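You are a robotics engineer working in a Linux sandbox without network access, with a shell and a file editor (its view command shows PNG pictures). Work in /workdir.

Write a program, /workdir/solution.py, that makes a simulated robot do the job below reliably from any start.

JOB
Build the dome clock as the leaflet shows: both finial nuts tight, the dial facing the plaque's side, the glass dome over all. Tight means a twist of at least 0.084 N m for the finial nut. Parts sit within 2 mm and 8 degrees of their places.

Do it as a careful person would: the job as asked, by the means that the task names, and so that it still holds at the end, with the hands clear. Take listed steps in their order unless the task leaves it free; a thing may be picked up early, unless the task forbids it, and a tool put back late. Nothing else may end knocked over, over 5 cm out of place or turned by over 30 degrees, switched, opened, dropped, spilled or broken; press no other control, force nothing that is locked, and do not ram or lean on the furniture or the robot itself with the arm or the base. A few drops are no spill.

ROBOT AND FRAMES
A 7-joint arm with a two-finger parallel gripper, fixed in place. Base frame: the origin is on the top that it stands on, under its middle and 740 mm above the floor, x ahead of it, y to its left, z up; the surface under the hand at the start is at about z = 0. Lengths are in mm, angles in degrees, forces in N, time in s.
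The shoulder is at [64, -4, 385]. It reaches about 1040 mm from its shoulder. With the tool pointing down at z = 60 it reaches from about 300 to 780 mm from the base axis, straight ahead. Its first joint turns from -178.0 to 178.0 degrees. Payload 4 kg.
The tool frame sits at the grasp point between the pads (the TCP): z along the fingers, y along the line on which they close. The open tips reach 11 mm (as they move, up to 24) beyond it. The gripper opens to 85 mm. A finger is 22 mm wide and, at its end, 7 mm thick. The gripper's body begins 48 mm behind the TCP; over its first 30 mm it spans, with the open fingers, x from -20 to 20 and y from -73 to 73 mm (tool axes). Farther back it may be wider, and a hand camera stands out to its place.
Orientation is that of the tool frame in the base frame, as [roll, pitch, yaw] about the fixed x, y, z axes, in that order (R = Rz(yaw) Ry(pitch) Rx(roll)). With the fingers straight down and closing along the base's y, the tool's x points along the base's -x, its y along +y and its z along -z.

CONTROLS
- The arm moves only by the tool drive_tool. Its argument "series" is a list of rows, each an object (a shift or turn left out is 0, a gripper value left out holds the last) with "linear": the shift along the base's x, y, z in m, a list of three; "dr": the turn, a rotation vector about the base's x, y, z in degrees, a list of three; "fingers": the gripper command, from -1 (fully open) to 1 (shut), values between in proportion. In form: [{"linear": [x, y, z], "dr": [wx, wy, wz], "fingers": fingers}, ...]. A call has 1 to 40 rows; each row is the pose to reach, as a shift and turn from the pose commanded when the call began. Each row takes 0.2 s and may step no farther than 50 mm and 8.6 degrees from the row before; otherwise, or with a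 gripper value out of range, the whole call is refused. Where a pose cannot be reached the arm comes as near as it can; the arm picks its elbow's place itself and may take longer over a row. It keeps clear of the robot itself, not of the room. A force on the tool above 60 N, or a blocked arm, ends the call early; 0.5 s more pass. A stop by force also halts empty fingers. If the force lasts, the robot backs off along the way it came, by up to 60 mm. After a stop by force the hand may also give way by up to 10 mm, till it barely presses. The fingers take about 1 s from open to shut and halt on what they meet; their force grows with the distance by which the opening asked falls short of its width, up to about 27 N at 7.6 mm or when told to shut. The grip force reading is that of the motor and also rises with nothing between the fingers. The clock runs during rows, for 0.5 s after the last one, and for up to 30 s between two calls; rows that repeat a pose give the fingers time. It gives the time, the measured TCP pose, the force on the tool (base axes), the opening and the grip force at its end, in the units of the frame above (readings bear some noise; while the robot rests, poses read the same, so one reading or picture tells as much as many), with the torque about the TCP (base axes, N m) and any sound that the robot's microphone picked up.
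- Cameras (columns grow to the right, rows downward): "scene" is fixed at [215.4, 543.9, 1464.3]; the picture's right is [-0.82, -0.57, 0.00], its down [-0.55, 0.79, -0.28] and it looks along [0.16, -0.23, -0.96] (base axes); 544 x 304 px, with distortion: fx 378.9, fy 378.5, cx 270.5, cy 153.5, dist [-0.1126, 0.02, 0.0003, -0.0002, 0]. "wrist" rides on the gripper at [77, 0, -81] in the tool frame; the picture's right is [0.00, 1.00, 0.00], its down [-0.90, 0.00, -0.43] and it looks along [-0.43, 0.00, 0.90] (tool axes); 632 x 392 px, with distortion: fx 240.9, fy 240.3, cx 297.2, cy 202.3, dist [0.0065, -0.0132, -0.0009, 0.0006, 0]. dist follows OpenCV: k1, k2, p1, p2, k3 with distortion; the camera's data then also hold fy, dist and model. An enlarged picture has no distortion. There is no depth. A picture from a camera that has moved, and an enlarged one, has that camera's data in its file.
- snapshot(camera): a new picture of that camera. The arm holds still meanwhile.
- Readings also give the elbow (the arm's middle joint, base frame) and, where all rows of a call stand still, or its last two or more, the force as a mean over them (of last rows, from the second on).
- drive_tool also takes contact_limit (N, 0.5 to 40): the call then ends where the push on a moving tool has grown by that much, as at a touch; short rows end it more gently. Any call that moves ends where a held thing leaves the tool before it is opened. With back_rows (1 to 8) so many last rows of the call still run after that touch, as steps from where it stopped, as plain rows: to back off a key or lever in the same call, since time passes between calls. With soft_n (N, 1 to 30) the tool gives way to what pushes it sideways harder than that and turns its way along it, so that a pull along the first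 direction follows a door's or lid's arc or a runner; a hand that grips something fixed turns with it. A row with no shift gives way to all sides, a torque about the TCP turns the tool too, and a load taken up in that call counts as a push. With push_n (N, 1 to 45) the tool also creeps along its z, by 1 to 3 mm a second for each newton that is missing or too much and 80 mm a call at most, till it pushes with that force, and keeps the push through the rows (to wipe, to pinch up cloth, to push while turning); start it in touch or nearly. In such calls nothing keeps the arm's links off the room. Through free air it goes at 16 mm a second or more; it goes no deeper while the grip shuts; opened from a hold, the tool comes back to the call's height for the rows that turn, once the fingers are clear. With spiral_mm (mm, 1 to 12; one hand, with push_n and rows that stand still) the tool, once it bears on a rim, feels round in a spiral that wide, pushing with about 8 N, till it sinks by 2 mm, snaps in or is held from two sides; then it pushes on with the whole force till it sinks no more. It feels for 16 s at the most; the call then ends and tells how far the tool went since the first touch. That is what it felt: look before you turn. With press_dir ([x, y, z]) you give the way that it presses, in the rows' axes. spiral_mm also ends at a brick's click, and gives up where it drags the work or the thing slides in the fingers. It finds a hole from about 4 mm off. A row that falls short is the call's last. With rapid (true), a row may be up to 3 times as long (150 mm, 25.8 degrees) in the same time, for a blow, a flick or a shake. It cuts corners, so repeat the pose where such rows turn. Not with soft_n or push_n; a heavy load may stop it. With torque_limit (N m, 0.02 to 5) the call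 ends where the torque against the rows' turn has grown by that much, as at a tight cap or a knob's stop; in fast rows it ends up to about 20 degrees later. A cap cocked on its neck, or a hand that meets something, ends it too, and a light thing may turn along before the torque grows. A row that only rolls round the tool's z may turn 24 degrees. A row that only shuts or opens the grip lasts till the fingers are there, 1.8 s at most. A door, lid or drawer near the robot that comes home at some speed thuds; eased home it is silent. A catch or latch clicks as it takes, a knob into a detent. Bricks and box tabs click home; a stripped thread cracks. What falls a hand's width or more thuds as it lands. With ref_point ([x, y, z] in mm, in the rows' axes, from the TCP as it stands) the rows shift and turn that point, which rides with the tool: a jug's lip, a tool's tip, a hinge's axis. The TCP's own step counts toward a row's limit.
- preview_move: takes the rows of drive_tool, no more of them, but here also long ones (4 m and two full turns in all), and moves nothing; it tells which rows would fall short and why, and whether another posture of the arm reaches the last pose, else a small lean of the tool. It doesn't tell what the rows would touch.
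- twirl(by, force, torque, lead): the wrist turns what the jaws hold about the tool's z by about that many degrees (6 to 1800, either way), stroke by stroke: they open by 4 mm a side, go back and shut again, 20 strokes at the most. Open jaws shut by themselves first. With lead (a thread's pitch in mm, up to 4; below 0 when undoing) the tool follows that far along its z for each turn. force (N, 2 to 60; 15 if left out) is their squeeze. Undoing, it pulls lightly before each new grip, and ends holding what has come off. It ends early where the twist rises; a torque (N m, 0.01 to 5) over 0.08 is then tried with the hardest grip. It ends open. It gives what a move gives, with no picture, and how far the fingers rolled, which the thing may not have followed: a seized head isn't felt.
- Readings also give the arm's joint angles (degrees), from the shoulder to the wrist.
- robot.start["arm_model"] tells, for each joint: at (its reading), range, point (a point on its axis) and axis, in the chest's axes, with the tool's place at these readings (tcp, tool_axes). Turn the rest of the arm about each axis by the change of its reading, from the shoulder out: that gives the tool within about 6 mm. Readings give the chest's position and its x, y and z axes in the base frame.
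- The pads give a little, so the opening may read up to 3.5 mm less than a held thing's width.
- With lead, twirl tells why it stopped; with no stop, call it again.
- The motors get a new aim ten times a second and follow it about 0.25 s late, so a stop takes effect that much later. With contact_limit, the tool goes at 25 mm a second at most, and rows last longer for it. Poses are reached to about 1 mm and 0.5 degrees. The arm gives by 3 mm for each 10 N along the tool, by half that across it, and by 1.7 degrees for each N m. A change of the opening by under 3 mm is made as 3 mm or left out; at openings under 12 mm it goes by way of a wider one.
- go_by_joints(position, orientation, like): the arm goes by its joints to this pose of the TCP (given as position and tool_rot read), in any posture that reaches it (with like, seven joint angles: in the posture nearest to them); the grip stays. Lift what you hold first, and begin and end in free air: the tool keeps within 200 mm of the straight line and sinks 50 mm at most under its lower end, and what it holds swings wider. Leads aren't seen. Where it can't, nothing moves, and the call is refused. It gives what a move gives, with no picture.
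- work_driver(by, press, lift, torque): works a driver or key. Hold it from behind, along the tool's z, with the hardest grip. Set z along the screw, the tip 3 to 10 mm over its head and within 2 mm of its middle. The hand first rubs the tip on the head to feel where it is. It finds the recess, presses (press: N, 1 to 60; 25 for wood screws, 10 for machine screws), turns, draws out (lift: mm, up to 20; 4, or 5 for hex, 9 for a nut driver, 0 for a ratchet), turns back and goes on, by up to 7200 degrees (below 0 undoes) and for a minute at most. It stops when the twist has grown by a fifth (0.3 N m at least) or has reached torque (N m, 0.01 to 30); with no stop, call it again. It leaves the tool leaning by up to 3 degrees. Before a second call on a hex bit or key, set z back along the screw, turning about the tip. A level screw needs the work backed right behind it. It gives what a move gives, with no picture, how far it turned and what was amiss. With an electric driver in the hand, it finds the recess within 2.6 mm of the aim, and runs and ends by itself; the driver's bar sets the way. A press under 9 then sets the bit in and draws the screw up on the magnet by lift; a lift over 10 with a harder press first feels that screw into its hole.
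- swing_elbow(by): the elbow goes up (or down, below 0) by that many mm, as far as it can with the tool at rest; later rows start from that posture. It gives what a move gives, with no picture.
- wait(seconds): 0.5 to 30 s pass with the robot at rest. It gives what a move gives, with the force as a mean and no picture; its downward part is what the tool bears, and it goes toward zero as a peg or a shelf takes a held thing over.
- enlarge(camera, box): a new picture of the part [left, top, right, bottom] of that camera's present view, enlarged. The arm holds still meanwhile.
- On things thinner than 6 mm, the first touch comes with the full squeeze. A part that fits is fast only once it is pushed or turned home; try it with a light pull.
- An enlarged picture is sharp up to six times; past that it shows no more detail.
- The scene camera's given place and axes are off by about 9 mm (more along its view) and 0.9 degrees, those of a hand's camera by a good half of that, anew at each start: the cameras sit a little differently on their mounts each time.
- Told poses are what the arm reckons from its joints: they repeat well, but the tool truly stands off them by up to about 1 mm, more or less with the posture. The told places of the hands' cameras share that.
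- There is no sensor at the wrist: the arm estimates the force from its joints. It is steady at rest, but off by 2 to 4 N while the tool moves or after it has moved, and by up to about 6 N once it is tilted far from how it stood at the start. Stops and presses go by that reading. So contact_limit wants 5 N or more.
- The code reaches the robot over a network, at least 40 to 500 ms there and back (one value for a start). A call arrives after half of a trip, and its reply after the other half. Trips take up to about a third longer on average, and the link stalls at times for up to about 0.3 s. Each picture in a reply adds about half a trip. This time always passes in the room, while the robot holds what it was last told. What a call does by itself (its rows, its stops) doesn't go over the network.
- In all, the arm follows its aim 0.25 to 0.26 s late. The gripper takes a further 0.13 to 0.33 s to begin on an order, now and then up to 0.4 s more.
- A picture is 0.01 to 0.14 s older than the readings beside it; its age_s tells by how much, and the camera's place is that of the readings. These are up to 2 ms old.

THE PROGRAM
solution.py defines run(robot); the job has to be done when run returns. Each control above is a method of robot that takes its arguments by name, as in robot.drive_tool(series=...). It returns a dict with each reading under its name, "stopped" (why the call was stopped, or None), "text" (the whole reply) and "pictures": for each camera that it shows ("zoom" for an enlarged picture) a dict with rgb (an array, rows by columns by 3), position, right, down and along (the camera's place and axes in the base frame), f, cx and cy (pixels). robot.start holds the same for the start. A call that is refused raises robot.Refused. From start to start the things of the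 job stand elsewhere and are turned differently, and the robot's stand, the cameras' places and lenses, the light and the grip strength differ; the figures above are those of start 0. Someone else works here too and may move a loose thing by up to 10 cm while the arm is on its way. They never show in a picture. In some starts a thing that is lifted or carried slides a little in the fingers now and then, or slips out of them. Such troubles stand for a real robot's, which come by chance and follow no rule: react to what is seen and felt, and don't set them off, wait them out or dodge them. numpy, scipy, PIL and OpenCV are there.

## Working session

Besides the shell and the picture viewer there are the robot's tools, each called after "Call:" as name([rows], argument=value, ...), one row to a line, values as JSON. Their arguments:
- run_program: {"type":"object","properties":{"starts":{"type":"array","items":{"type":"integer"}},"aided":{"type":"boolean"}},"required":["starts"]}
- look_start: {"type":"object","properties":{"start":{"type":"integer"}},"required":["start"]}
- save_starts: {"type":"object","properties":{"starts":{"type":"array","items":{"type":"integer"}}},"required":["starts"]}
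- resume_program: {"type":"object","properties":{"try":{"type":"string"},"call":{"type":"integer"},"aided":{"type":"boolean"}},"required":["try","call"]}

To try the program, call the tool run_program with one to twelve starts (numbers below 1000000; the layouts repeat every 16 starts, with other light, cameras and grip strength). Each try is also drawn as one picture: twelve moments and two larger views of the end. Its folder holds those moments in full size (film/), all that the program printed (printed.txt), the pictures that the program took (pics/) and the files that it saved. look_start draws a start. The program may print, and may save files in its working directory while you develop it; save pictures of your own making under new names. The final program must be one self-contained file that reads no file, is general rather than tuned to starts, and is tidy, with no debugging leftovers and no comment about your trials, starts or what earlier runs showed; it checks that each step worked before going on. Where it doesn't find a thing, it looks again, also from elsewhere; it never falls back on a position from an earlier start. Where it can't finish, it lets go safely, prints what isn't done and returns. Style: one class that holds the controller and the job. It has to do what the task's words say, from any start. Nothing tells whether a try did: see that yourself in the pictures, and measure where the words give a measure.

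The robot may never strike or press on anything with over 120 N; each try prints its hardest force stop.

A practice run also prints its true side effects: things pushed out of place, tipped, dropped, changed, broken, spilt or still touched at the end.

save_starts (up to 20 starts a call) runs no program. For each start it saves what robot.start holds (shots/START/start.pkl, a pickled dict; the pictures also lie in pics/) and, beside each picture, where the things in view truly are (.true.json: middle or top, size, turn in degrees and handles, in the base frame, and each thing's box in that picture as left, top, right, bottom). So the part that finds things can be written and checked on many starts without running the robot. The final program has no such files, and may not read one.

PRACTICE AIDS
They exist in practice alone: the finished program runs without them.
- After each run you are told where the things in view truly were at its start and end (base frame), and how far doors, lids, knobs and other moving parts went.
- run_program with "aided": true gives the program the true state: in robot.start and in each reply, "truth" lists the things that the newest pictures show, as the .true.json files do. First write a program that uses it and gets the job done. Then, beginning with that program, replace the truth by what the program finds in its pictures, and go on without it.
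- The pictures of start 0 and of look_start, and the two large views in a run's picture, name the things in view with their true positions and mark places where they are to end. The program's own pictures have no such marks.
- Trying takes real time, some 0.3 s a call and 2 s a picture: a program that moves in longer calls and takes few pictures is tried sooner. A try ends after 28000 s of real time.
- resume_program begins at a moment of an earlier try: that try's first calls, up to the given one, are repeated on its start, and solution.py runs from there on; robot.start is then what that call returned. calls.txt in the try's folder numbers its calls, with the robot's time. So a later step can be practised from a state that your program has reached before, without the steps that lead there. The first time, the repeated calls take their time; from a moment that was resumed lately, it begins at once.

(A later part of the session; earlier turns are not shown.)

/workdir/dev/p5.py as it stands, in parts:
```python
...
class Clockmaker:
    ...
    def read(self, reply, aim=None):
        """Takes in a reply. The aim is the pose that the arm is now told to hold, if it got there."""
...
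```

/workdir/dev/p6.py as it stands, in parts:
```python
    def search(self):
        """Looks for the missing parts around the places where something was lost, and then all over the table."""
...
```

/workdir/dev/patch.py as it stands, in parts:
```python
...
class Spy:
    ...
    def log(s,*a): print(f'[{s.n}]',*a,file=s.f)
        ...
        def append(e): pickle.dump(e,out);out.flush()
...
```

View /workdir/pics/t.png

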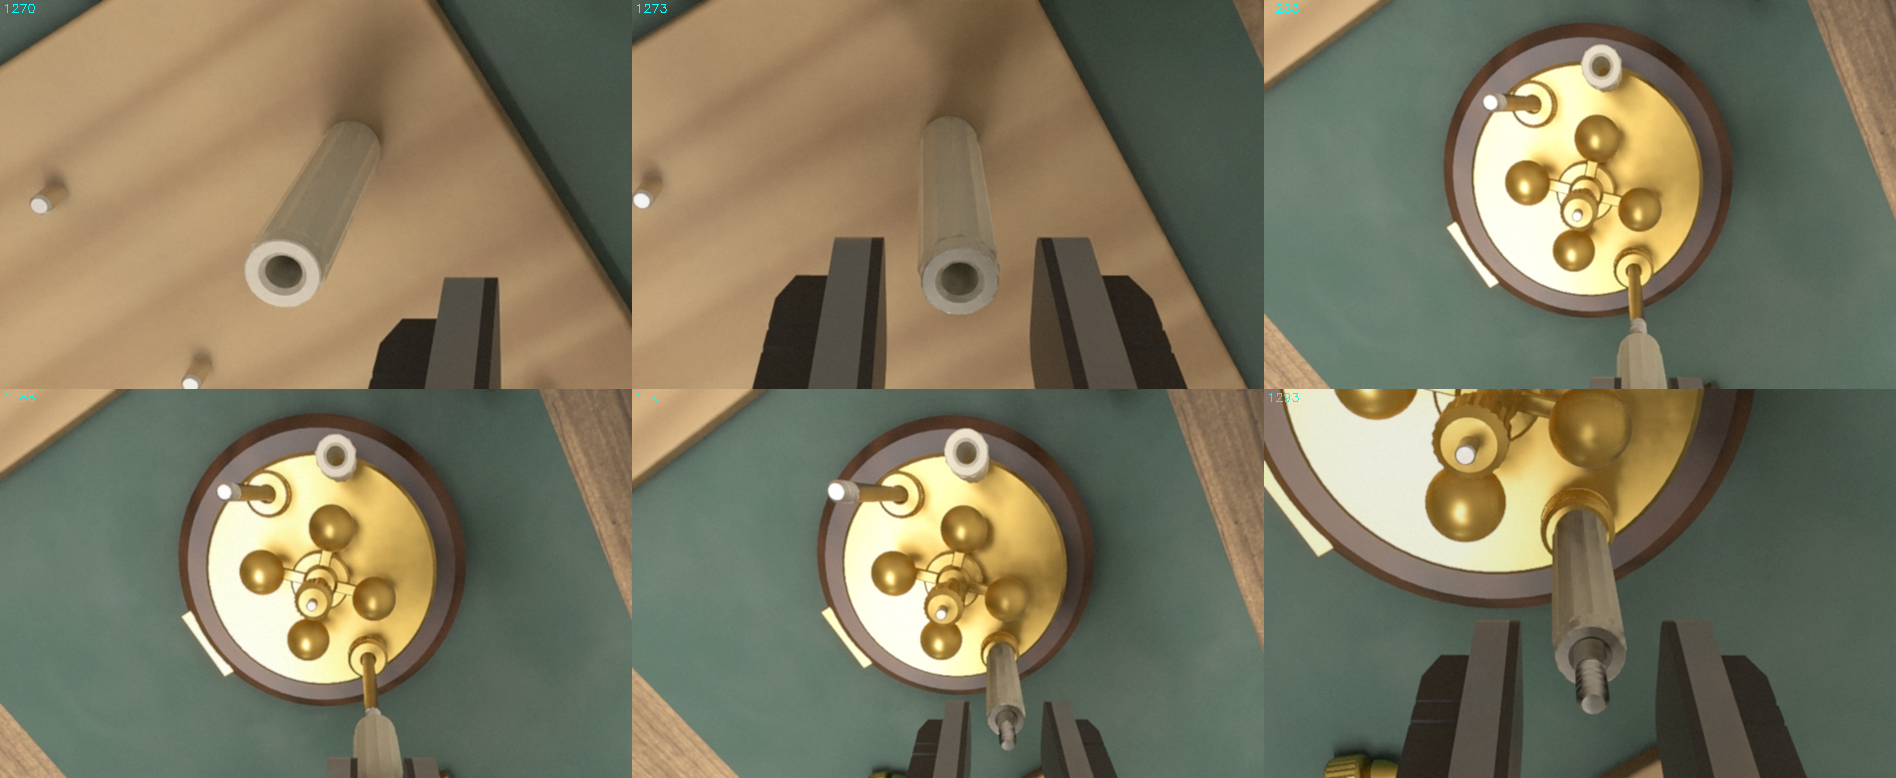

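```bash
cd /workdir; cat > dev/t45.py <<'E'
import re,glob,numpy as np,os,pickle
for d in sorted(glob.glob('/workdir/runs/02[2-7]_start*')):
    f=d+'/log.txt'
    if not os.path.exists(f): continue
    L=open(f).read().split('\n');path=[];base=None;picks=0
    for l in L:
        if 'END dome clock base' in l: base=np.array(eval(re.search(r'base (\[.*?\])',l)[1]))
    for i,l in enumerate(L):
        if '== pick' in l: path=[];picks+=1;name=l.split('pick')[1].split('[')[0]
        m=re.search(r' \. (\w+) \d+ (?:\{.*?\} )?\s*(\[.*?\]) .* g ([\d.]+) .* t ([\d.]+)',l)
        if m: 
            p=np.array(eval(m[2]));g=float(m[3])
            path.append((p,g,m[1],float(m[4])))
        if 'TROUBLE' in l and 'slipped' in l and 'TROUBLE' not in L[i-1]:
            gs=[x[1] for x in path];k=max(j for j in range(1,len(path)-1) if gs[j]<gs[j-1]-3) if len(path)>3 and any(gs[j]<gs[j-1]-3 for j in range(1,len(path)-1)) else 0
            P=np.array([x[0] for x in path[k:]]);s=np.linalg.norm(np.diff(P,axis=0),axis=1).sum()
            new=next((x for x in L[i:i+300] if 'NEWPOS' in x and name.split()[-1] in x),'')
            q=re.search(r'(\[[^\]]*\]) tilt (\d+)',new);q=q and (np.array(q[1][1:-1].split(),float),q[2])
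            print(os.path.basename(d),l.split(']')[0],name,'path',int(s),'t',round(path[-1][3]-path[k][3],1),path[-1][2],'z',P[-1][2],'toclock',base is not None and int(np.linalg.norm((P[-1]-base)[:2])),'landed',q and (q[0],q[1],base is not None and int(np.linalg.norm((q[0]-base)[:2]))))
E
python3 dev/t45.py
```

```text
Traceback (most recent call last):
  File "/workdir/dev/t45.py", line 16, in <module>
    P=np.array([x[0] for x in path[k:]]);s=np.linalg.norm(np.diff(P,axis=0),axis=1).sum()
                                           ~~~~~~~~~~~~~~^^^^^^^^^^^^^^^^^^^^^^^^^^
numpy.exceptions.AxisError: axis 1 is out of bounds for array of dimension 1
```

```bash
cd /workdir; sed -i "s/^            P=np.array(\[x\[0\] for x in path\[k:\]\]);/            if not path: continue\n            P=np.array([x[0] for x in path[k:]]);/" dev/t45.py; sed -i 's/(?:\\{.\*?\\} )?\\s\*/(?:\\{.*?\\})?\\s*/' dev/t45.py; python3 dev/t45.py
```

```text
026_start100 [349  pendulum ball  path 244 t 7.2 go_by z 96.8 toclock 363 landed (array([ 415., -361.,    8.]), '0', 451)
026_start100 [1259  finial nut  path 286 t 14.8 go_by z 69.4 toclock 298 landed None
026_start100 [1411  crest  path 110 t 4.7 drive z 160.4 toclock 224 landed (array([ 312., -198.,    2.]), '90', 350)
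026_start100 [1452  glass dome  path 77 t 4.9 go_by z 210.1 toclock 394 landed (array([ 227., -175.,   89.]), '0', 394)
026_start100 [1626  crest  path 5 t 1.8 drive z 28.1 toclock 487 landed (array([ 316., -363.,    2.]), '90', 488)
026_start101 [1093  finial nut  path 521 t 18.1 go_by z 119.3 toclock 192 landed (array([497., 332.,  85.]), '49', 210)
026_start110 [314  pendulum carrier  path 93 t 4.2 drive z 151.1 toclock 131 landed (array([453., 169.,  27.]), '24', 137)
026_start110 [561  pendulum ball  path 150 t 4.9 go_by z 80.3 toclock 241 landed (array([424., 282.,   8.]), '97', 236)
026_start110 [841  pendulum ball  path 207 t 25.0 drive z 38.5 toclock 334 landed (array([375., 341.,   8.]), '116', 313)
026_start110 [919  pendulum ball  path 83 t 7.7 go_by z 42.7 toclock 258 landed (array([392., 294.,   8.]), '97', 266)
026_start97 [1069  column plinth  path 22 t 1.9 drive z 49.5 toclock 146 landed (array([317., 373.,  25.]), '0', 18)
026_start97 [1307  finial nut  path 125 t 4.8 drive z 151.8 toclock 213 landed (array([554., 227.,   7.]), '90', 261)
026_start98 [1286  finial nut  path 469 t 17.9 go_by z 87.7 toclock 140 landed (array([221., 408., 105.]), '0', 80)
027_start112 [714  pendulum ball  path 233 t 5.0 go_by z 100.4 toclock 192 landed (array([396., 331.,   8.]), '96', 237)
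027_start115 [883  pendulum ball  path 37 t 10.4 go_by z 50.7 toclock 201 landed (array([401., 334.,   8.]), '97', 207)
027_start115 [1199  column plinth  path 361 t 6.0 go_by z 156.5 toclock 45 landed (array([585., 256.,   5.]), '0', 124)
027_start118 [731  pendulum ball  path 18 t 1.5 drive z 48.4 toclock 354 landed (array([545.,  99., 123.]), '0', 21)
027_start118 [973  fluted column  path 200 t 5.7 go_by z 175.7 toclock 28 landed (array([611., 104.,  48.]), '0', 45)
027_start119 [1030  finial nut  path 122 t 6.1 go_by z 68.4 toclock 149 landed (array([364., 253.,   7.]), '90', 150)
027_start127 [222  guard cup  path 22 t 1.7 drive z 50.6 toclock 207 landed (array([456.,  37.,  27.]), '0', 1)
027_start127 [1100  finial nut  path 19 t 1.8 drive z 50.6 toclock 305 landed (array([341., 360., 124.]), '80', 341)
```

```bash
cd /workdir; n=$(grep -n '== tighten' runs/027_start122/log.txt | head -1 | sed 's/.*\[\([0-9]*\)\].*/\1/'); dev/lg 027_start122 $((n-8)) $((n+42)) . 200; grep 'TEXT' runs/027_start122/log.txt | grep 'torque asked' | cut -c1-700
```

```text
[992] . go_by 0 [524 268 158] [179 -0 104] F [1 -1 0] g 13 q [30 46 0 86 -1 48 76]
[993] . drive 3 [524 269 133] [179 -0 104] F [1 -1 0] g 13 q [30 48 0 87 -1 45 76]
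[994] fit settle finial nut [994] d [-0.15 -0.18 0.14] w [-0.05 -0.56 0. ] share 0.66 len 53
[995] fit refit base [995] d [-0.06 -0.12 0.11] w [-0.01 0.02 -0.09] share 0.75 len 665
[995] fit refit platform [994] d [ 0.01 -0 0.32] w [-0.02 0.01 0.31] share 0.68 len 65
[996] . drive 5 [524 268 129] [179 -1 104] F [0 1 2] g 13 q [29 48 0 87 -2 44 77]
[997] fit settle finial nut [997] d [-0.17 -0.34 0.01] w [-0.02 -0.06 0. ] share 0.66 len 53
[998] fit refit base [998] d [ 0.11 -0.13 0.12] w [-0.01 0.01 0.12] share 0.74 len 605
[998] fit refit platform [997] d [-0.09 -0.01 0.02] w [-0.01 0. -0.01] share 0.64 len 59
[999] . drive 4 [524 268 126] [179 -1 104] F [0 -1 2] g 13 q [29 49 0 87 -2 43 77]
[1000] . drive 11 L6} [525 268 121] [179 -1 104] F [1 -0 0] g 13 q [29 49 0 88 -2 43 77]
[1000] == tighten cpu 230
[1001] . twirl 0 {'by': 150 'force': 20 'torque': 0.125 'lead': 0.8} [524 269 121] [-179 1 -45] F [1 -1 1] g 21 q [44 51 25 88 -29 47 -52]
[1002] . drive 28 [525 268 120] [-180 -0 104] F [1 -0 0] g 21 q [22 51 -13 86 14 45 64]
[1003] . twirl 0 {'by': 150 'force': 20 'torque': 0.125 'lead': 0.8} [524 269 120] [-179 0 -45] F [1 -2 2] g 21 q [42 50 20 88 -22 46 -58]
[1004] . drive 27 [524 269 120] [179 0 104] F [-1 -1 2] g 21 q [19 51 -19 87 21 45 58]
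[1005] . twirl 0 {'by': 150 'force': 20 'torque': 0.125 'lead': 0.8} [524 269 120] [-180 0 -45] F [-1 -0 1] g 21 q [40 50 17 87 -19 45 -61]
[1006] . drive 28 [524 268 120] [-180 -0 104] F [-0 -0 2] g 21 q [17 52 -22 86 24 46 56]
[1007] . twirl 0 {'by': 150 'force': 20 'torque': 0.125 'lead': 0.8} [524 270 119] [-179 0 -45] F [1 -0 2] g 21 q [40 50 16 87 -18 45 -61]
[1008] . drive 28 [524 269 119] [180 -0 104] F [0 -0 2] g 21 q [17 52 -22 86 24 46 56]
[1009] . twirl 0 {'by': 150 'force': 20 'torque': 0.125 'lead': 0.8} [524 269 119] [-179 0 -45] F [0 -1 2] g 22 q [39 50 16 88 -18 44 -61]
[1010] . drive 27 [524 269 120] [179 -0 104] F [-0 -1 1] g 22 q [17 52 -23 86 25 46 56]
[1011] . twirl 0 {'by': 150 'force': 20 'torque': 0.125 'lead': 0.8} [524 269 119] [-179 -0 -45] F [1 -0 1] g 22 q [40 50 16 88 -18 45 -62]
[1012] . drive 28 [524 269 119] [-179 0 104] F [1 -2 3] g 22 q [17 52 -23 86 25 47 56]
[1013] . twirl 0 {'by': 150 'force': 20 'torque': 0.125 'lead': 0.8} [525 269 119] [180 -0 -45] F [0 -2 2] g 22 q [39 50 16 87 -17 45 -62]
[1014] . drive 27 [524 269 119] [179 -0 104] F [1 0 0] g 22 q [17 52 -23 86 26 46 55]
[1015] . twirl 0 {'by': 150 'force': 20 'torque': 0.125 'lead': 0.8} [525 269 119] [-179 -0 -45] F [2 -3 0] g 22 q [39 50 16 88 -17 44 -62]
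[1016] . drive 28 [524 269 118] [179 0 104] F [1 -0 1] g 22 q [17 53 -23 86 26 46 55]
[1017] . twirl 0 {'by': 150 'force': 20 'torque': 0.125 'lead': 0.8} [525 269 117] [-179 -0 -45] F [0 -1 1] g 21 q [39 50 16 88 -17 44 -62]
[1018] . drive 27 [524 269 118] [179 0 104] F [1 -1 0] g 21 q [17 52 -23 86 26 46 55]
[1019] . twirl 0 {'by': 150 'force': 20 'torque': 0.125 'lead': 0.8} [524 269 118] [-179 0 -45] F [1 -1 1] g 21 q [39 50 15 88 -17 44 -62]
[1020] . drive 28 [524 268 117] [179 -0 104] F [1 -0 1] g 21 q [16 52 -24 87 26 46 55]
[1021] . twirl 0 {'by': 150 'force': 20 'torque': 0.125 'lead': 0.8} [524 269 117] [-179 0 -45] F [0 -0 2] g 21 q [38 50 15 88 -17 44 -62]
[1022] . drive 27 [524 269 118] [179 0 104] F [-0 -0 0] g 21 q [17 53 -24 86 26 46 54]
[1023] . twirl 0 {'by': 150 'force': 20 'torque': 0.125 'lead': 0.8} [524 269 117] [-179 -0 -45] F [0 -1 1] g 21 q [39 50 15 88 -16 44 -62]
[1024] . drive 27 [524 268 117] [179 0 104] F [0 0 2] g 21 q [16 53 -24 86 26 46 55]
[1025] . twirl 0 {'by': 150 'force': 20 'torque': 0.125 'lead': 0.8} [524 269 116] [-180 -0 -45] F [-0 0 1] g 21 q [39 50 15 87 -16 44 -63]
[1026] . drive 28 [524 269 117] [-179 -0 104] F [2 -0 2] g 21 q [16 53 -24 86 26 47 55]
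[1027] . twirl 0 {'by': 150 'force': 20 'torque': 0.125 'lead': 0.8} [525 269 117] [179 0 -45] F [-0 -0 2] g 21 q [38 50 15 87 -16 45 -62]
[1028] . drive 27 [524 268 116] [179 0 104] F [1 0 2] g 21 q [16 53 -24 86 26 46 54]
[1029] . twirl 0 {'by': 150 'force': 20 'torque': 0.125 'lead': 0.8} [524 269 116] [-179 -0 26] F [1 -0 2] g 21 q [28 50 -4 87 4 43 -7] STOP the twist at the wrist rose to the torque asked for
[1030] . drive 16 [524 269 116] [179 0 104] F [0 -0 2] g 21 q [17 53 -24 86 26 46 54]
[1031] . twirl 0 {'by': 150 'force': 20 'torque': 0.125 'lead': 0.8} [524 269 116] [180 0 95] F [1 -1 0] g 21 q [18 52 -21 86 24 46 47] STOP the twist at the wrist rose to the torque asked for
[1032] . drive 4 [525 268 116] [-180 -0 104] F [-0 -1 2] g 21 q [16 53 -24 86 26 46 55]
[1033] . drive 8 [524 268 141] [-180 -0 104] F [0 -0 0] g 21 q [16 51 -25 86 25 49 56]
[1034] NEWPOS finial nut [525. 269. 102.] tilt 0 nearest old 158 tool [525. 268. 141.]
[1034] fit refit base [1034] d [-0.04 -0.14 0. ] w [-0.01 0.01 -0.39] share 0.74 len 663
[1035] fit refit finial nut [1035] d [0.16 0.19 0.09] w [-0.04 0.63 -0. ] share 0.54 len 53
[1035] SEATED finial nut True [0 0.19 0.09] [-0.04 0.63 0. ]
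[1035] == assemble finial nut cpu 230
[1035] == pick finial nut [695.99 426.62 6.81] tilt 89 c95 pitch30 hold[-4.25 0. 25.45] gap22 lean59/-0 cpu 232
[1036] . drive 3 [524 268 156] [-180 -0 104] F [-0 0 2] g 21 q [15 49 -26 85 25 51 56]
[1037] . drive 4 [524 269 181] [-180 -0 104] F [1 -2 1] g 21 q [15 47 -26 84 24 54 57]
[1038] . go_by 0 [585 401 129] [170 -27 70] F [0 -3 2] g 21 q [25 52 -14 92 10 10 27]
[1039] . go_by 0 [678 416 173] [180 -59 30] F [-0 -0 1] g 21 q [37 56 1 99 -9 -35 3]
[1040] . drive 7 [678 417 48] [179 -59 30] F [-1 1 0] g 21 q [36 73 0 93 -7 -45 2]
[1041] . drive 3 [678 417 63] [179 -59 30] F [-0 -1 1] g 21 q [36 71 0 94 -8 -44 2]
[1042] . drive 4 [700 377 63] [179 -59 30] F [-0 -0 0] g 21 q [31 71 0 94 -1 -44 0]
[1029]    TEXT clock: 2106.4 | position: [524.9, 269.4, 116.3] | tool_rot: [-179.9, -0.1, 26.3] | contact_force: [1.2, -0.4, 2.0] | mean force: [1.13, -0.39, 1.84] | wrist_torque: [-0.13, -0.27, 0.35] | finger_gap: 21.7 | gripper_force: 0.1 | joint angles: [27.6, 50.2, -3.9, 86.8, 4.2, 43.1, -6.9] | elbow: [349.1, 145.1, 654.9] | chest position: [-0.1, 0.0, 384.7] | chest axes: [[1.0, 0.0, 0.0], [0.0, 1.0, 0.0], [0.0, 0.0, 1.0]] | fingers rolled: 113.0 | strokes: 3 | stopped: the twist at the wrist rose to the torque asked for
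[1031]    TEXT clock: 2121.8 | position: [524.6, 269.4, 116.3] | tool_rot: [180.0, 0.2, 95.2] | contact_force: [1.6, -1.1, 0.7] | mean force: [1.52, -0.79, 0.9] | wrist_torque: [0.0, -0.08, 0.12] | finger_gap: 21.7 | gripper_force: 0.0 | joint angles: [17.9, 52.5, -21.4, 86.2, 23.9, 45.9, 46.8] | elbow: [377.9, 96.0, 642.9] | chest position: [-0.1, 0.0, 384.7] | chest axes: [[1.0, 0.0, 0.0], [0.0, 1.0, 0.0], [0.0, 0.0, 1.0]] | fingers rolled: 2.0 | strokes: 2 | stopped: the twist at the wrist rose to the torque asked for
[1127]    TEXT clock: 2466.8 | position: [446.2, 268.9, 115.8] | tool_rot: [-179.4, 0.1, 26.8] | contact_force: [2.6, -1.2, 2.3] | mean force: [2.46, -1.25, 2.18] | wrist_torque: [-0.13, 0.14, 0.26] | finger_gap: 21.7 | gripper_force: 0.1 | joint angles: [31.7, 44.6, -3.9, 101.3, 3.7, 34.2, -10.8] | elbow: [314.0, 150.9, 685.0] | chest position: [-0.1, 0.0, 384.7] | chest axes: [[1.0, 0.0, 0.0], [0.0, 1.0, 0.0], [0.0, 0.0, 1.0]] | fingers rolled: 113.0 | strokes: 3 | stopped: the twist at the wrist rose to the torque asked for
[1129]    TEXT clock: 2481.9 | position: [446.4, 269.9, 116.2] | tool_rot: [-179.9, 0.0, 95.3] | contact_force: [1.9, -1.8, 3.4] | mean force: [1.78, -1.77, 3.47] | wrist_torque: [0.11, 0.06, 0.26] | finger_gap: 21.7 | gripper_force: 0.0 | joint angles: [21.2, 46.9, -21.2, 100.6, 25.7, 37.5, 38.4] | elbow: [347.0, 105.2, 673.9] | chest position: [-0.1, 0.0, 384.7] | chest axes: [[1.0, 0.0, 0.0], [0.0, 1.0, 0.0], [0.0, 0.0, 1.0]] | fingers rolled: 2.0 | strokes: 2 | stopped: the twist at the wrist rose to the torque asked for
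```

```bash
cd /workdir; for s in 112 115 118 119 120 122 125 127; do echo "== $s"; grep SEATED runs/027_start$s/log.txt | sed 's/pendulum //; s/  */ /g' | awk '{$1="";$2="";print}' | cut -c1-70 | paste -sd'|' | fold -w 250; done; grep -n 'TROUBLE in \(insert\|pick\)' runs/027_start1{15,20,27}/log.txt
```

```text
== 112
  guard cup True [0.02 0.17 0.22] [-0.19 -0.33 0. ]|  carrier True [0.22 0.14 0.19] [0.22 0.23 0.65]|  ball True [ 0.06 0.69 -0.6 ] [ 0.08 -0.11 0. ]|  ball True [-0.4 0.26 -0.57] [0.04 0.06 0. ]|  ball True [ 0.64 -0.17 -0.94] [ 0.05 -0.16 0. ]|  ba
ll True [-0.11 -0.45 -0.02] [0.08 0.1 0. ]|  column plinth True [-0.09 0.32 0.24] [ 0.1 -0.02 -0. ]|  column plinth True [ 0.08 -0.08 -0.09] [0.68 0.4 0. ]|  fluted column True [-0.04 -0.07 -0.25] [-0.91 -0.47 -0. ]|  fluted column True [ 0.01 -0.19 
-1.02] [-0.87 -0.6 -0. ]|  platform True [0.06 0.09 0.24] [-0.48 -0.02 -0.13]|  finial nut True [ 0.35 -0.05 0.36] [-0.24 0.23 -0. ]|  finial nut True [0.27 0.01 0.54] [-0.67 -0.12 -0. ]|  movement True [-0.02 -0.38 -0.29] [0.13 0.48 0.09]|  crest Tr
ue [-0.18 -0.11 0.45] [-0.7 -1.39 -0.21]|  glass dome True [0.36 0.69 0.55] [-0.06 0.15 -0. ]
== 115
  guard cup True [0.25 0.2 0.7 ] [-0.13 0.03 0. ]|  carrier True [ 0.15 0.06 -0.36] [ 0.11 -0.03 0.21]|  ball True [ 0.49 0.15 -0.54] [-0.08 -0.2 0. ]|  ball True [ 0.33 0.41 -0.55] [ 0.05 -0.09 0. ]|  ball True [ 0.21 0.28 -0.28] [ 0.11 -0.12 0. ]| 
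 ball True [-0.36 0.21 -0.28] [-0.05 0.05 -0. ]|  column plinth True [ 0.18 0.06 -0.29] [-0.23 0.23 -0. ]|  column plinth True [-0.31 0.26 0.07] [ 0.39 -0.44 0. ]|  fluted column True [-0.07 -0.07 0.55] [-0.75 0.59 -0. ]|  fluted column True [ 0.16 -
0.11 -0.86] [ 0.39 -1.42 0. ]|  platform True [ 0.24 0.02 -0.09] [ 0.32 -0.13 0.03]|  finial nut True [-0.28 0.16 0.16] [ 0.55 -0.08 0. ]|  finial nut True [-0.22 0.05 0.15] [0.11 0.03 0. ]|  movement True [ 0.16 0.14 -0.08] [ 0.24 0.29 -0.26]|  cres
t True [ 0.23 0.02 -0.5 ] [-0.15 -0.15 0.43]|  glass dome True [ 0.17 0.37 -0.13] [0.11 0.08 0. ]
== 118
  guard cup True [-0.06 0.05 0.16] [ 0.12 -0.13 0. ]|  carrier True [0.55 0.27 0.54] [-0.25 -0.03 -0.49]|  ball True [ 0.38 0.45 -0.87] [ 0.13 -0.04 0. ]|  ball True [ 0.14 0.51 -1.27] [ 0.07 -0.03 0. ]|  ball True [ 0.01 0.18 -0.53] [-0.05 0.05 -0. 
]|  ball True [ 0.52 -0.88 -0.52] [-0.12 -0.06 -0. ]|  column plinth True [ 0.05 0.13 -0.03] [ 1.27 -1.23 0. ]|  column plinth True [-0.16 0. -0.47] [ 0.96 -0.81 0. ]|  fluted column True [ 0.18 -0.3 -0.59] [ 0.2 -0.79 0. ]
== 119
  guard cup True [ 0. -0.42 -0.03] [-0.08 0.35 -0. ]|  carrier True [-0.02 -0.02 -0.44] [ 0.29 -0.21 -0.21]|  ball True [0.27 0.07 0.28] [ 0.02 -0.03 -0. ]|  ball True [-0.14 0.03 0.33] [0.05 0.14 0. ]|  ball True [-0.27 0.04 0.12] [-0.08 0.02 0. ]| 
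 ball True [ 0.07 -0.08 0.04] [ 0.02 -0.04 -0. ]|  column plinth True [ 0.28 -0.18 0.37] [-0.19 0.28 -0. ]|  column plinth True [-0.13 -0.32 0.62] [-1.01 0.66 -0. ]|  fluted column True [ 0.51 -0.12 -0.14] [ 0.82 -0.31 0. ]|  fluted column True [ 0.0
4 -0.13 -0.77] [ 0.2 -0.48 0. ]|  platform True [ 0.29 -0.11 -0.69] [-0.07 -0.48 -0.34]|  finial nut True [0.14 0.11 0.8 ] [0.12 0.2 0. ]|  finial nut True [-0.34 0.11 -0.21] [ 0.17 -0.23 0. ]|  movement True [ 0.25 0.29 -0.19] [0.49 0.61 0.54]|  cre
st True [ 0.16 -0.15 -0.28] [-0.14 -0.26 -0.34]|  glass dome True [ 0.14 0.01 -0.36] [ 0.13 0.22 -0. ]
== 120
  guard cup True [0.14 0.21 0.54] [ 0.1 0.05 -0. ]|  carrier True [ 0.21 0.33 -0.87] [-0.17 -0.23 -0.48]|  ball True [-0.18 0.18 0.16] [-0.09 0.02 -0. ]|  ball True [0.03 0.29 0.1 ] [0.12 0.01 0. ]|  ball True [-0.35 -0.08 -0.06] [-0.04 0.1 -0. ]|  b
all True [ 0.34 -0.21 -0.22] [ 0.08 -0.06 0. ]|  column plinth True [0.16 0.2 0.26] [ 0.17 -0.02 0. ]|  column plinth True [0.1 0.04 0.32] [ 0.45 0.43 -0. ]|  fluted column True [ 0.14 -0.04 -0.8 ] [ 0.46 -0.82 0. ]|  fluted column True [-0.14 -0.05 
-0.68] [ 0.11 -1.16 -0. ]|  platform True [ 0.22 0.24 -0.04] [-0.18 -0.26 0.16]|  finial nut True [-0.27 0.06 0.2 ] [-0.15 -0.03 -0. ]|  finial nut True [ 0.05 0.25 -0.55] [0.99 0.05 0. ]|  movement True [ 0.05 -0.07 0.08] [ 0.92 0.45 -1.05]|  crest 
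True [ 0.18 0.27 -0.32] [-0.19 0.25 -0.1 ]|  glass dome True [-0.41 0.25 -0.2 ] [ 0. -0.03 0. ]
== 122
  guard cup True [ 0.2 -0.07 0.12] [0.02 0.06 0. ]|  carrier True [ 0.09 -0.42 -0.61] [-0.09 -0.16 -0.68]|  ball True [-0.23 -0.03 0.03] [0.07 0.01 0. ]|  ball True [-0.19 0.18 -0.1 ] [0.04 0.07 0. ]|  ball True [0.02 0.61 0.08] [0.14 0.01 0. ]|  bal
l True [ 0.15 0.31 -0.13] [0.11 0.04 0. ]|  column plinth True [ 0.01 0.28 -0.29] [-0.18 1.03 0. ]|  column plinth True [ 0.04 -0.27 -0.22] [ 0.22 -0.29 -0. ]|  fluted column True [ 0.11 -0.44 -0.58] [-0.16 -1.17 -0. ]|  fluted column True [0.13 0.54
 1.3 ] [-0.03 0.14 0. ]|  platform True [ 0.03 -0.12 -1.06] [ 0.19 -0.14 0.05]|  finial nut True [0.3 0.19 0.09] [-0.04 0.63 0. ]|  finial nut True [0.24 0.15 0.77] [-0.26 0.34 0. ]|  movement True [-0.16 0.23 0.35] [ 0.15 -0.22 0.04]|  crest True [-
0.01 -0.02 0.53] [-0.23 0.24 -0.6 ]|  glass dome True [ 0.36 -0.14 1.74] [-0.05 0.31 0. ]
== 125
  guard cup True [-0.3 -0.28 0.16] [0.33 0.06 0. ]|  carrier True [-0.09 -0.06 -0.01] [-0.53 0.06 -0.54]|  ball True [-0.22 0.02 -0.53] [ 0.03 -0.02 0. ]|  ball True [ 0.07 -0.35 -0.52] [-0.11 0.03 -0. ]|  ball True [-0.12 -0.03 0.36] [ 0.06 0.12 -0.
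 ]|  ball True [-0.44 -0.33 -0.1 ] [ 0.14 0.06 -0. ]|  column plinth True [-0.11 -0.22 0.27] [-0.08 0.65 0. ]|  column plinth True [0.1 0.45 0.06] [-0.66 -0.34 -0. ]|  fluted column True [0.15 0. 0.66] [ 0.29 -0.79 -0. ]|  fluted column True [0.18 0.
05 0.3 ] [ 0.59 -0.76 -0. ]|  platform True [ 0. 0.22 -0.48] [ 0.17 -0.85 0.04]|  finial nut True [ 0.1 -0.01 0.32] [-0. 1.06 0. ]|  finial nut True [0.2 0.1 0.32] [-0.73 0.63 -0.01]|  movement True [0.06 0.23 0.06] [ 0.17 0.4 -0.27]|  crest True [-0
.04 -0.15 -0.36] [-0.26 0.82 -0.57]|  glass dome True [0.17 0.33 0.69] [-0.14 0.1 0. ]
== 127
  guard cup True [0.25 0.01 0.01] [-0.38 0.08 0. ]|  carrier True [ 0.13 0.06 -0.33] [ 0.36 -0.06 -0.95]|  ball True [-0.15 -0.6 -0.25] [-0.13 -0.2 -0. ]|  ball True [ 0.75 0.3 -0.12] [ 0.21 -0.14 0. ]|  ball True [ 0.53 -0.11 0.25] [-0.12 -0.18 -0. 
]|  ball True [-0.17 -0.05 0.06] [0.03 0.1 0. ]|  column plinth True [ 0.4 0.09 -0.09] [-0.11 0.5 0. ]|  column plinth True [ 0.23 0.19 -0.3 ] [0.01 0.2 0. ]|  fluted column True [ 0.77 -0.27 -0.17] [ 0.86 -0.37 0. ]|  fluted column True [ 0.22 0.06 
-0.48] [ 1.05 -0.4 -0. ]|  platform True [ 0.2 -0.02 -0.7 ] [-0.05 -0.17 -0.23]|  finial nut True [ 0.12 -0.04 0.29] [-0.09 -0.16 -0. ]|  finial nut True [-0.36 0.01 0.09] [0.1 0.01 0. ]|  movement True [ 0.45 -0.04 0.41] [-0.37 0.06 -0.1 ]|  crest T
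rue [ 0.24 -0.13 0.23] [ 0.96 -0.04 -0.23]|  glass dome True [ 0.57 -0.38 0.8 ] [ 0.06 -0.02 0. ]
runs/027_start115/log.txt:1187:[1199] !! TROUBLE in insert the column plinth slipped out of the fingers
runs/027_start115/log.txt:1308:[1287] !! TROUBLE in insert the column plinth does not go on
runs/027_start115/log.txt:1868:[1703] !! TROUBLE in insert the movement does not go on
runs/027_start120/log.txt:325:[354] !! TROUBLE in insert the pendulum ball cannot be put in place as it is held
runs/027_start120/log.txt:400:[428] !! TROUBLE in insert the pendulum ball cannot be put in place as it is held
runs/027_start120/log.txt:705:[712] !! TROUBLE in insert the pendulum ball cannot be put in place as it is held
runs/027_start127/log.txt:167:[222] !! TROUBLE in pick the guard cup slipped out of the fingers
runs/027_start127/log.txt:729:[730] !! TROUBLE in insert the pendulum ball cannot be put in place as it is held
runs/027_start127/log.txt:1197:[1100] !! TROUBLE in pick the finial nut slipped out of the fingers
```

```bash
cd /workdir; dev/lg 027_start115 1258 1290 . 170; echo; dev/lg 027_start115 1668 1706 . 170
```

```text
[1258] . drive 5 [540 189 128] [-179 -0 -119] F [1 1 2] g 16 q [23 47 3 91 -2 42 -140]
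[1259] fit settle column plinth [1259] d [-0.46 -0.43 -0.16] w [ 0.02 -0.08 -0.01] share 0.71 len 87
[1260] fit refit base [1260] d [-0.02 -0.24 -0.08] w [-0.02 0. 0.05] share 0.77 len 1092
[1260] fit refit base [1259] d [0.11 0.33 0 ] w [ 0.02 0. -0.04] share 0.70 len 45
[1261] . drive 4 [541 189 125] [-179 -0 -119] F [0 0 2] g 16 q [23 47 3 91 -2 42 -140]
[1262] . drive 11 L6} [540 189 122] [-179 -0 -119] F [0 1 1] g 16 q [24 48 3 91 -2 41 -140] STOP row 10: touch
[1263] . drive 5 [541 190 131] [-179 -0 -119] F [-1 0 -0] g 16 q [24 47 3 91 -2 43 -139]
[1264] fit settle column plinth [1264] d [-0.34 -0.23 -0.06] w [ 0.01 0.14 -0.01] share 0.70 len 86
[1265] fit refit base [1265] d [-0 -0.32 -0.22] w [-0.03 -0. -0.03] share 0.76 len 1060
[1265] fit refit base [1264] d [0 0.32 0.09] w [ 0.02 -0. 0.02] share 0.74 len 31
[1266] . drive 4 [541 190 128] [-179 -0 -119] F [-0 0 1] g 16 q [24 47 3 91 -2 42 -139]
[1267] fit settle column plinth [1267] d [-0.44 -0.21 -0.07] w [ 0.02 -0.13 -0.01] share 0.70 len 86
[1268] fit refit base [1268] d [ 0. -0.33 -0.09] w [-0.03 -0. -0.06] share 0.73 len 1020
[1268] fit refit base [1267] d [0.06 0.37 0.11] w [ 0.02 0. -0.01] share 0.79 len 39
[1269] . drive 4 [541 190 126] [-179 -0 -119] F [-1 0 2] g 16 q [24 47 3 91 -2 42 -139]
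[1270] . drive 11 L6} [541 189 124] [-179 -0 -119] F [-0 0 2] g 16 q [24 48 3 91 -2 42 -139] STOP row 9: touch
[1271] . drive 5 [541 190 131] [-179 -0 -119] F [-0 1 -0] g 16 q [24 46 3 92 -2 42 -140]
[1272] fit settle column plinth [1272] d [-0.16 -0.32 0 ] w [ 0.01 0.15 -0.01] share 0.70 len 86
[1273] fit refit base [1273] d [-0.11 -0.43 0.03] w [-0.02 0.01 0.18] share 0.75 len 1093
[1273] fit refit base [1272] d [0.14 0.26 0.09] w [ 0.02 -0. -0.05] share 0.73 len 31
[1274] . drive 4 [541 190 128] [-179 -0 -119] F [-0 0 1] g 16 q [24 47 3 92 -2 42 -140]
[1275] fit settle column plinth [1275] d [-0.34 -0 -0.09] w [-0.01 -0.07 -0. ] share 0.68 len 84
[1276] fit refit base [1276] d [ 0.02 -0.26 -0.14] w [-0.02 0. 0 ] share 0.74 len 1044
[1276] fit refit base [1275] d [0.08 0 0.09] w [ 0.02 0. -0.06] share 0.75 len 38
[1277] . drive 4 [540 190 125] [-179 -0 -119] F [-0 1 2] g 16 q [24 47 3 92 -2 41 -140]
[1278] . drive 11 L6} [540 190 123] [-179 -0 -119] F [-1 0 2] g 16 q [24 47 4 92 -2 41 -140] STOP row 9: touch
[1279] . drive 5 [541 190 131] [-179 -0 -119] F [-0 0 -1] g 16 q [24 47 4 91 -2 42 -140]
[1280] fit settle column plinth [1280] d [-0.31 -0 -0.05] w [ 0.01 0.05 -0. ] share 0.70 len 86
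[1281] fit refit base [1281] d [-0.32 -0.25 0.07] w [-0.01 0.01 0 ] share 0.78 len 1091
[1281] fit refit base [1280] d [0.18 0.24 0.09] w [ 0.02 -0. -0.04] share 0.75 len 28
[1282] . drive 4 [541 189 128] [-179 -0 -119] F [-0 0 1] g 16 q [24 47 4 92 -3 42 -139]
[1283] fit settle column plinth [1283] d [-0 -0 -0.12] w [ 0.02 -0.06 -0.01] share 0.70 len 86
[1284] fit refit base [1284] d [-0.04 -0.14 -0.25] w [-0.03 -0. -0.04] share 0.74 len 1047
[1284] fit refit base [1283] d [0.06 0.25 0.08] w [ 0.02 0. -0.05] share 0.77 len 39
[1285] . drive 4 [540 190 126] [-179 -0 -119] F [0 0 1] g 16 q [24 47 4 92 -3 41 -139]
[1286] . drive 11 L6} [540 190 124] [-179 -0 -119] F [0 -0 2] g 16 q [24 47 4 92 -3 41 -139] STOP row 8: touch
[1287] . drive 5 [540 190 130] [-179 -0 -119] F [-0 -0 0] g 16 q [24 47 4 92 -3 42 -139]
[1287] !! TROUBLE in insert the column plinth does not go on
[1287] !! TROUBLE in assemble the column plinth does not go on
[1287] == recover cpu 234
[1288] . drive 3 [541 190 145] [-179 -0 -119] F [0 0 0] g 16 q [24 45 4 91 -3 44 -139]
[1288] == set_down cpu 234
[1289] . go_by 0 [402 387 40] [-179 -0 -100] F [0 0 0] g 16 q [50 56 2 92 -3 32 -146]
[1290] . drive 3 [402 387 40] [-179 0 -99] F [0 0 0] g 16 q [50 56 2 92 -3 32 -146]

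[1668] . go_by 0 [408 240 123] [-179 -0 27] F [-0 0 -1] g 44 q [34 40 -1 111 1 29 -7]
[1669] . go_by 0 [463 204 152] [179 -0 81] F [-2 0 0] g 44 q [26 39 -1 104 1 37 54]
[1670] . go_by 0 [510 155 186] [179 0 134] F [-1 1 -2] g 44 q [18 37 -2 98 2 44 114]
[1671] . drive 3 [509 155 161] [179 0 134] F [-0 0 -0] g 44 q [18 40 -2 100 2 40 114]
[1672] fit settle movement [1672] d [-0 -0.13 -0.45] w [ 0.16 -0.32 -0.05] share 0.44 len 182
[1673] fit refit base [1673] d [0.27 0.17 0.02] w [-0. -0. -0.24] share 0.81 len 711
[1673] fit refit platform [1672] d [-0.12 0.09 -0.05] w [-0. -0. 0] share 0.72 len 129
[1674] . drive 5 [510 155 156] [179 0 134] F [-0 0 0] g 44 q [18 40 -2 100 2 40 114]
[1675] fit settle movement [1675] d [ 0.08 0.31 -0.08] w [0.06 0.08 0.05] share 0.47 len 194
[1676] fit refit base [1676] d [0.06 0.24 0.05] w [-0.01 0. 0.01] share 0.80 len 699
[1676] fit refit platform [1675] d [ 0.05 -0.08 0.02] w [-0. -0. 0.01] share 0.74 len 124
[1677] . drive 4 [510 155 154] [179 0 134] F [-0 0 1] g 44 q [18 40 -2 100 2 40 114]
[1678] . drive 11 L6} [510 155 151] [180 0 134] F [-0 0 0] g 44 q [18 41 -2 99 2 40 114] STOP row 10: touch
[1679] . drive 5 [510 155 159] [179 0 134] F [-0 0 -1] g 44 q [18 40 -2 100 2 40 114]
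[1680] fit settle movement [1680] d [-0.08 0.15 -0.08] w [ 0.04 -0.07 0.03] share 0.46 len 191
[1681] fit refit base [1681] d [ 0.03 -0 -0.01] w [-0. -0.01 -0.03] share 0.81 len 699
[1681] fit refit platform [1680] d [-0.05 0.04 -0.03] w [-0. -0. 0.05] share 0.72 len 124
[1682] . drive 4 [510 155 155] [179 0 134] F [-0 -0 0] g 44 q [18 40 -2 100 2 39 114]
[1683] fit settle movement [1683] d [-0.13 0.48 -0.53] w [ 0.06 -0.14 0.04] share 0.47 len 195
[1684] fit refit base [1684] d [ 0.16 -0.03 0.01] w [-0.02 0. -0.25] share 0.82 len 704
[1684] fit refit platform [1683] d [ 0.07 -0.02 0. ] w [-0. 0. 0.19] share 0.73 len 125
[1685] . drive 4 [511 155 153] [179 0 134] F [0 -0 0] g 44 q [18 40 -2 100 2 39 114]
[1686] . drive 11 L6} [511 155 153] [179 0 134] F [-0 -0 2] g 44 q [18 41 -2 100 2 39 114] STOP row 6: touch
[1687] . drive 4 [510 155 159] [179 0 135] F [0 -0 -2] g 44 q [17 40 -2 100 2 40 114]
[1688] fit settle movement [1688] d [-0.28 0.41 0.23] w [ 0.05 -0.03 0.07] share 0.46 len 191
[1689] fit refit base [1689] d [ 0.07 0.26 -0.07] w [-0.01 0.01 0.37] share 0.82 len 685
[1689] fit refit platform [1688] d [-0.11 -0.05 -0.01] w [ 0. -0. -0.26] share 0.74 len 127
[1690] . drive 4 [510 155 155] [179 0 135] F [-0 -0 -0] g 44 q [17 40 -2 100 2 39 114]
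[1691] fit settle movement [1691] d [-0 0.52 -0.19] w [ 0.02 -0.01 0.11] share 0.47 len 195
[1692] fit refit base [1692] d [-0.16 0.06 -0.02] w [-0. -0. -0.03] share 0.81 len 708
[1692] fit refit platform [1691] d [ 0. -0.07 0.01] w [-0. -0. -0.05] share 0.73 len 123
[1693] . drive 4 [510 155 153] [179 0 135] F [-1 -0 -1] g 44 q [18 40 -2 100 3 38 114]
[1694] . drive 11 L6} [509 156 151] [179 0 135] F [-1 0 0] g 44 q [18 41 -2 100 3 38 114] STOP row 8: touch
[1695] . drive 5 [512 155 158] [178 0 135] F [-0 0 -1] g 44 q [17 40 -3 100 2 39 114]
[1696] fit settle movement [1696] d [-0.42 0.44 0 ] w [0 0. 0.03] share 0.46 len 190
[1697] fit refit base [1697] d [ 0.16 -0.24 0.08] w [-0.01 -0. -0.25] share 0.80 len 634
[1697] fit refit platform [1696] d [0.07 0. 0.01] w [-0. 0. 0.19] share 0.72 len 124
[1698] . drive 4 [512 156 156] [179 0 135] F [-0 0 -0] g 44 q [17 40 -3 100 2 39 114]
[1699] fit settle movement [1699] d [-0.18 0.23 -0.23] w [0.03 0.03 0.04] share 0.48 len 200
[1700] fit refit base [1700] d [-0.21 -0.01 0.16] w [-0. -0. 0.15] share 0.83 len 639
[1700] fit refit platform [1699] d [ 0.01 -0.08 0. ] w [-0. -0. -0.03] share 0.74 len 127
[1701] . drive 3 [512 155 154] [178 0 135] F [-1 0 0] g 44 q [17 40 -3 100 2 39 114]
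[1702] . drive 11 L6} [512 155 153] [179 0 135] F [-1 0 2] g 44 q [17 40 -3 100 3 38 114] STOP row 7: touch
[1703] . drive 5 [511 155 159] [178 0 135] F [-1 0 -2] g 44 q [17 40 -3 100 3 39 114]
[1703] !! TROUBLE in insert the movement does not go on
[1703] !! TROUBLE in assemble the movement does not go on
[1703] == recover cpu 296
[1704] . drive 3 [511 155 174] [178 0 135] F [-0 0 -1] g 44 q [17 38 -3 100 3 41 114]
[1704] == set_down cpu 296
[1705] . drive 4 [511 155 199] [178 0 135] F [-1 0 -1] g 44 q [17 36 -3 99 3 45 114]
[1706] . go_by 0 [382 318 196] [-180 -0 160] F [0 -0 -1] g 44 q [43 34 -2 102 2 44 114]
```

```bash
cd /workdir; dev/lg 027_start120 335 356 '==|fit|TROU|hole|recog' 170; dev/lg 027_start120 405 470 '==|fit|TROU|hole|recog' 170;  dev/lg 027_start127 715 730 '==|fit|TROU|hole|recog' 170; ls runs/027_start120/state_35*
```

```text
[336] fit refit ball [299 303 307 311 315 323 330 336] d [-0.09 0.11 0.08] w [-0. 0. 0.] share 0.69 len 38
[336] hole tilt 28 az 135 score 2 truth [0]
[336] == pick ball [339.46 339.79 0.06] tilt 0 c45 pitch5 hold[-6.35 0. 27.43] gap25 lean-5/0 cpu 76
[349] fit refit ball [346 349] d [ 0.28 -0.46 -0.25] w [ 0. -0. 0.] share 0.76 len 41
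[354] fit settle ball [354] d [-0.15 0.65 -0.05] w [-0. 0. -0.] share 0.82 len 32
[354] == insert ball cpu 77
[354] !! TROUBLE in insert the ball cannot be put in place as it is held
[354] !! TROUBLE in assemble the ball cannot be put in place as it is held
[354] == recover cpu 77
[354] == set_down cpu 77
[411] fit refit ball [378 382 387 391 396 400 406 411] d [ 0.19 -0. -0.02] w [-0. 0. -0.] share 0.67 len 37
[411] hole tilt 28 az 83 score 1 truth [0]
[411] == pick ball [400.15 320.63 0.05] tilt 0 c47 pitch-5 hold[ 6.35 0. 27.43] gap25 lean5/0 cpu 94
[423] fit refit ball [420 423] d [ 0.08 -0.52 -0.35] w [-0. 0. -0.] share 0.76 len 41
[428] fit settle ball [428] d [-0.26 0.48 0.27] w [ 0. -0. -0.] share 0.83 len 29
[428] == insert ball cpu 94
[428] !! TROUBLE in insert the ball cannot be put in place as it is held
[428] !! TROUBLE in assemble the ball cannot be put in place as it is held
[428] == recover cpu 94
[428] == set_down cpu 94
[450] recognise [440 444 450] ball [ 261.21 -419.94 7.95] tilt 0 share 0.68
[450] == assemble ball cpu 97
[450] == examine_ball cpu 97
[715] fit refit ball [677 681 686 690 697 705 711 715] d [-0.03 -0.06 0.14] w [-0. -0. -0.] share 0.68 len 38
[715] hole tilt 33 az 117 score 3 truth [0]
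[715] == pick ball [359.88 340.46 0.09] tilt 0 c49 pitch0 hold[ 3 0. 27.45] gap25 lean0/0 cpu 169
[725] fit refit ball [722 725] d [-0.28 -0.52 -0.58] w [ 0. -0. 0.] share 0.78 len 42
[730] fit settle ball [730] d [-1.12 0.57 -0.13] w [-0. -0. 0.] share 0.86 len 30
[730] == insert ball cpu 169
[730] !! TROUBLE in insert the ball cannot be put in place as it is held
[730] !! TROUBLE in assemble the ball cannot be put in place as it is held
[730] == recover cpu 170
[730] == set_down cpu 170
runs/027_start120/state_354.pkl
```

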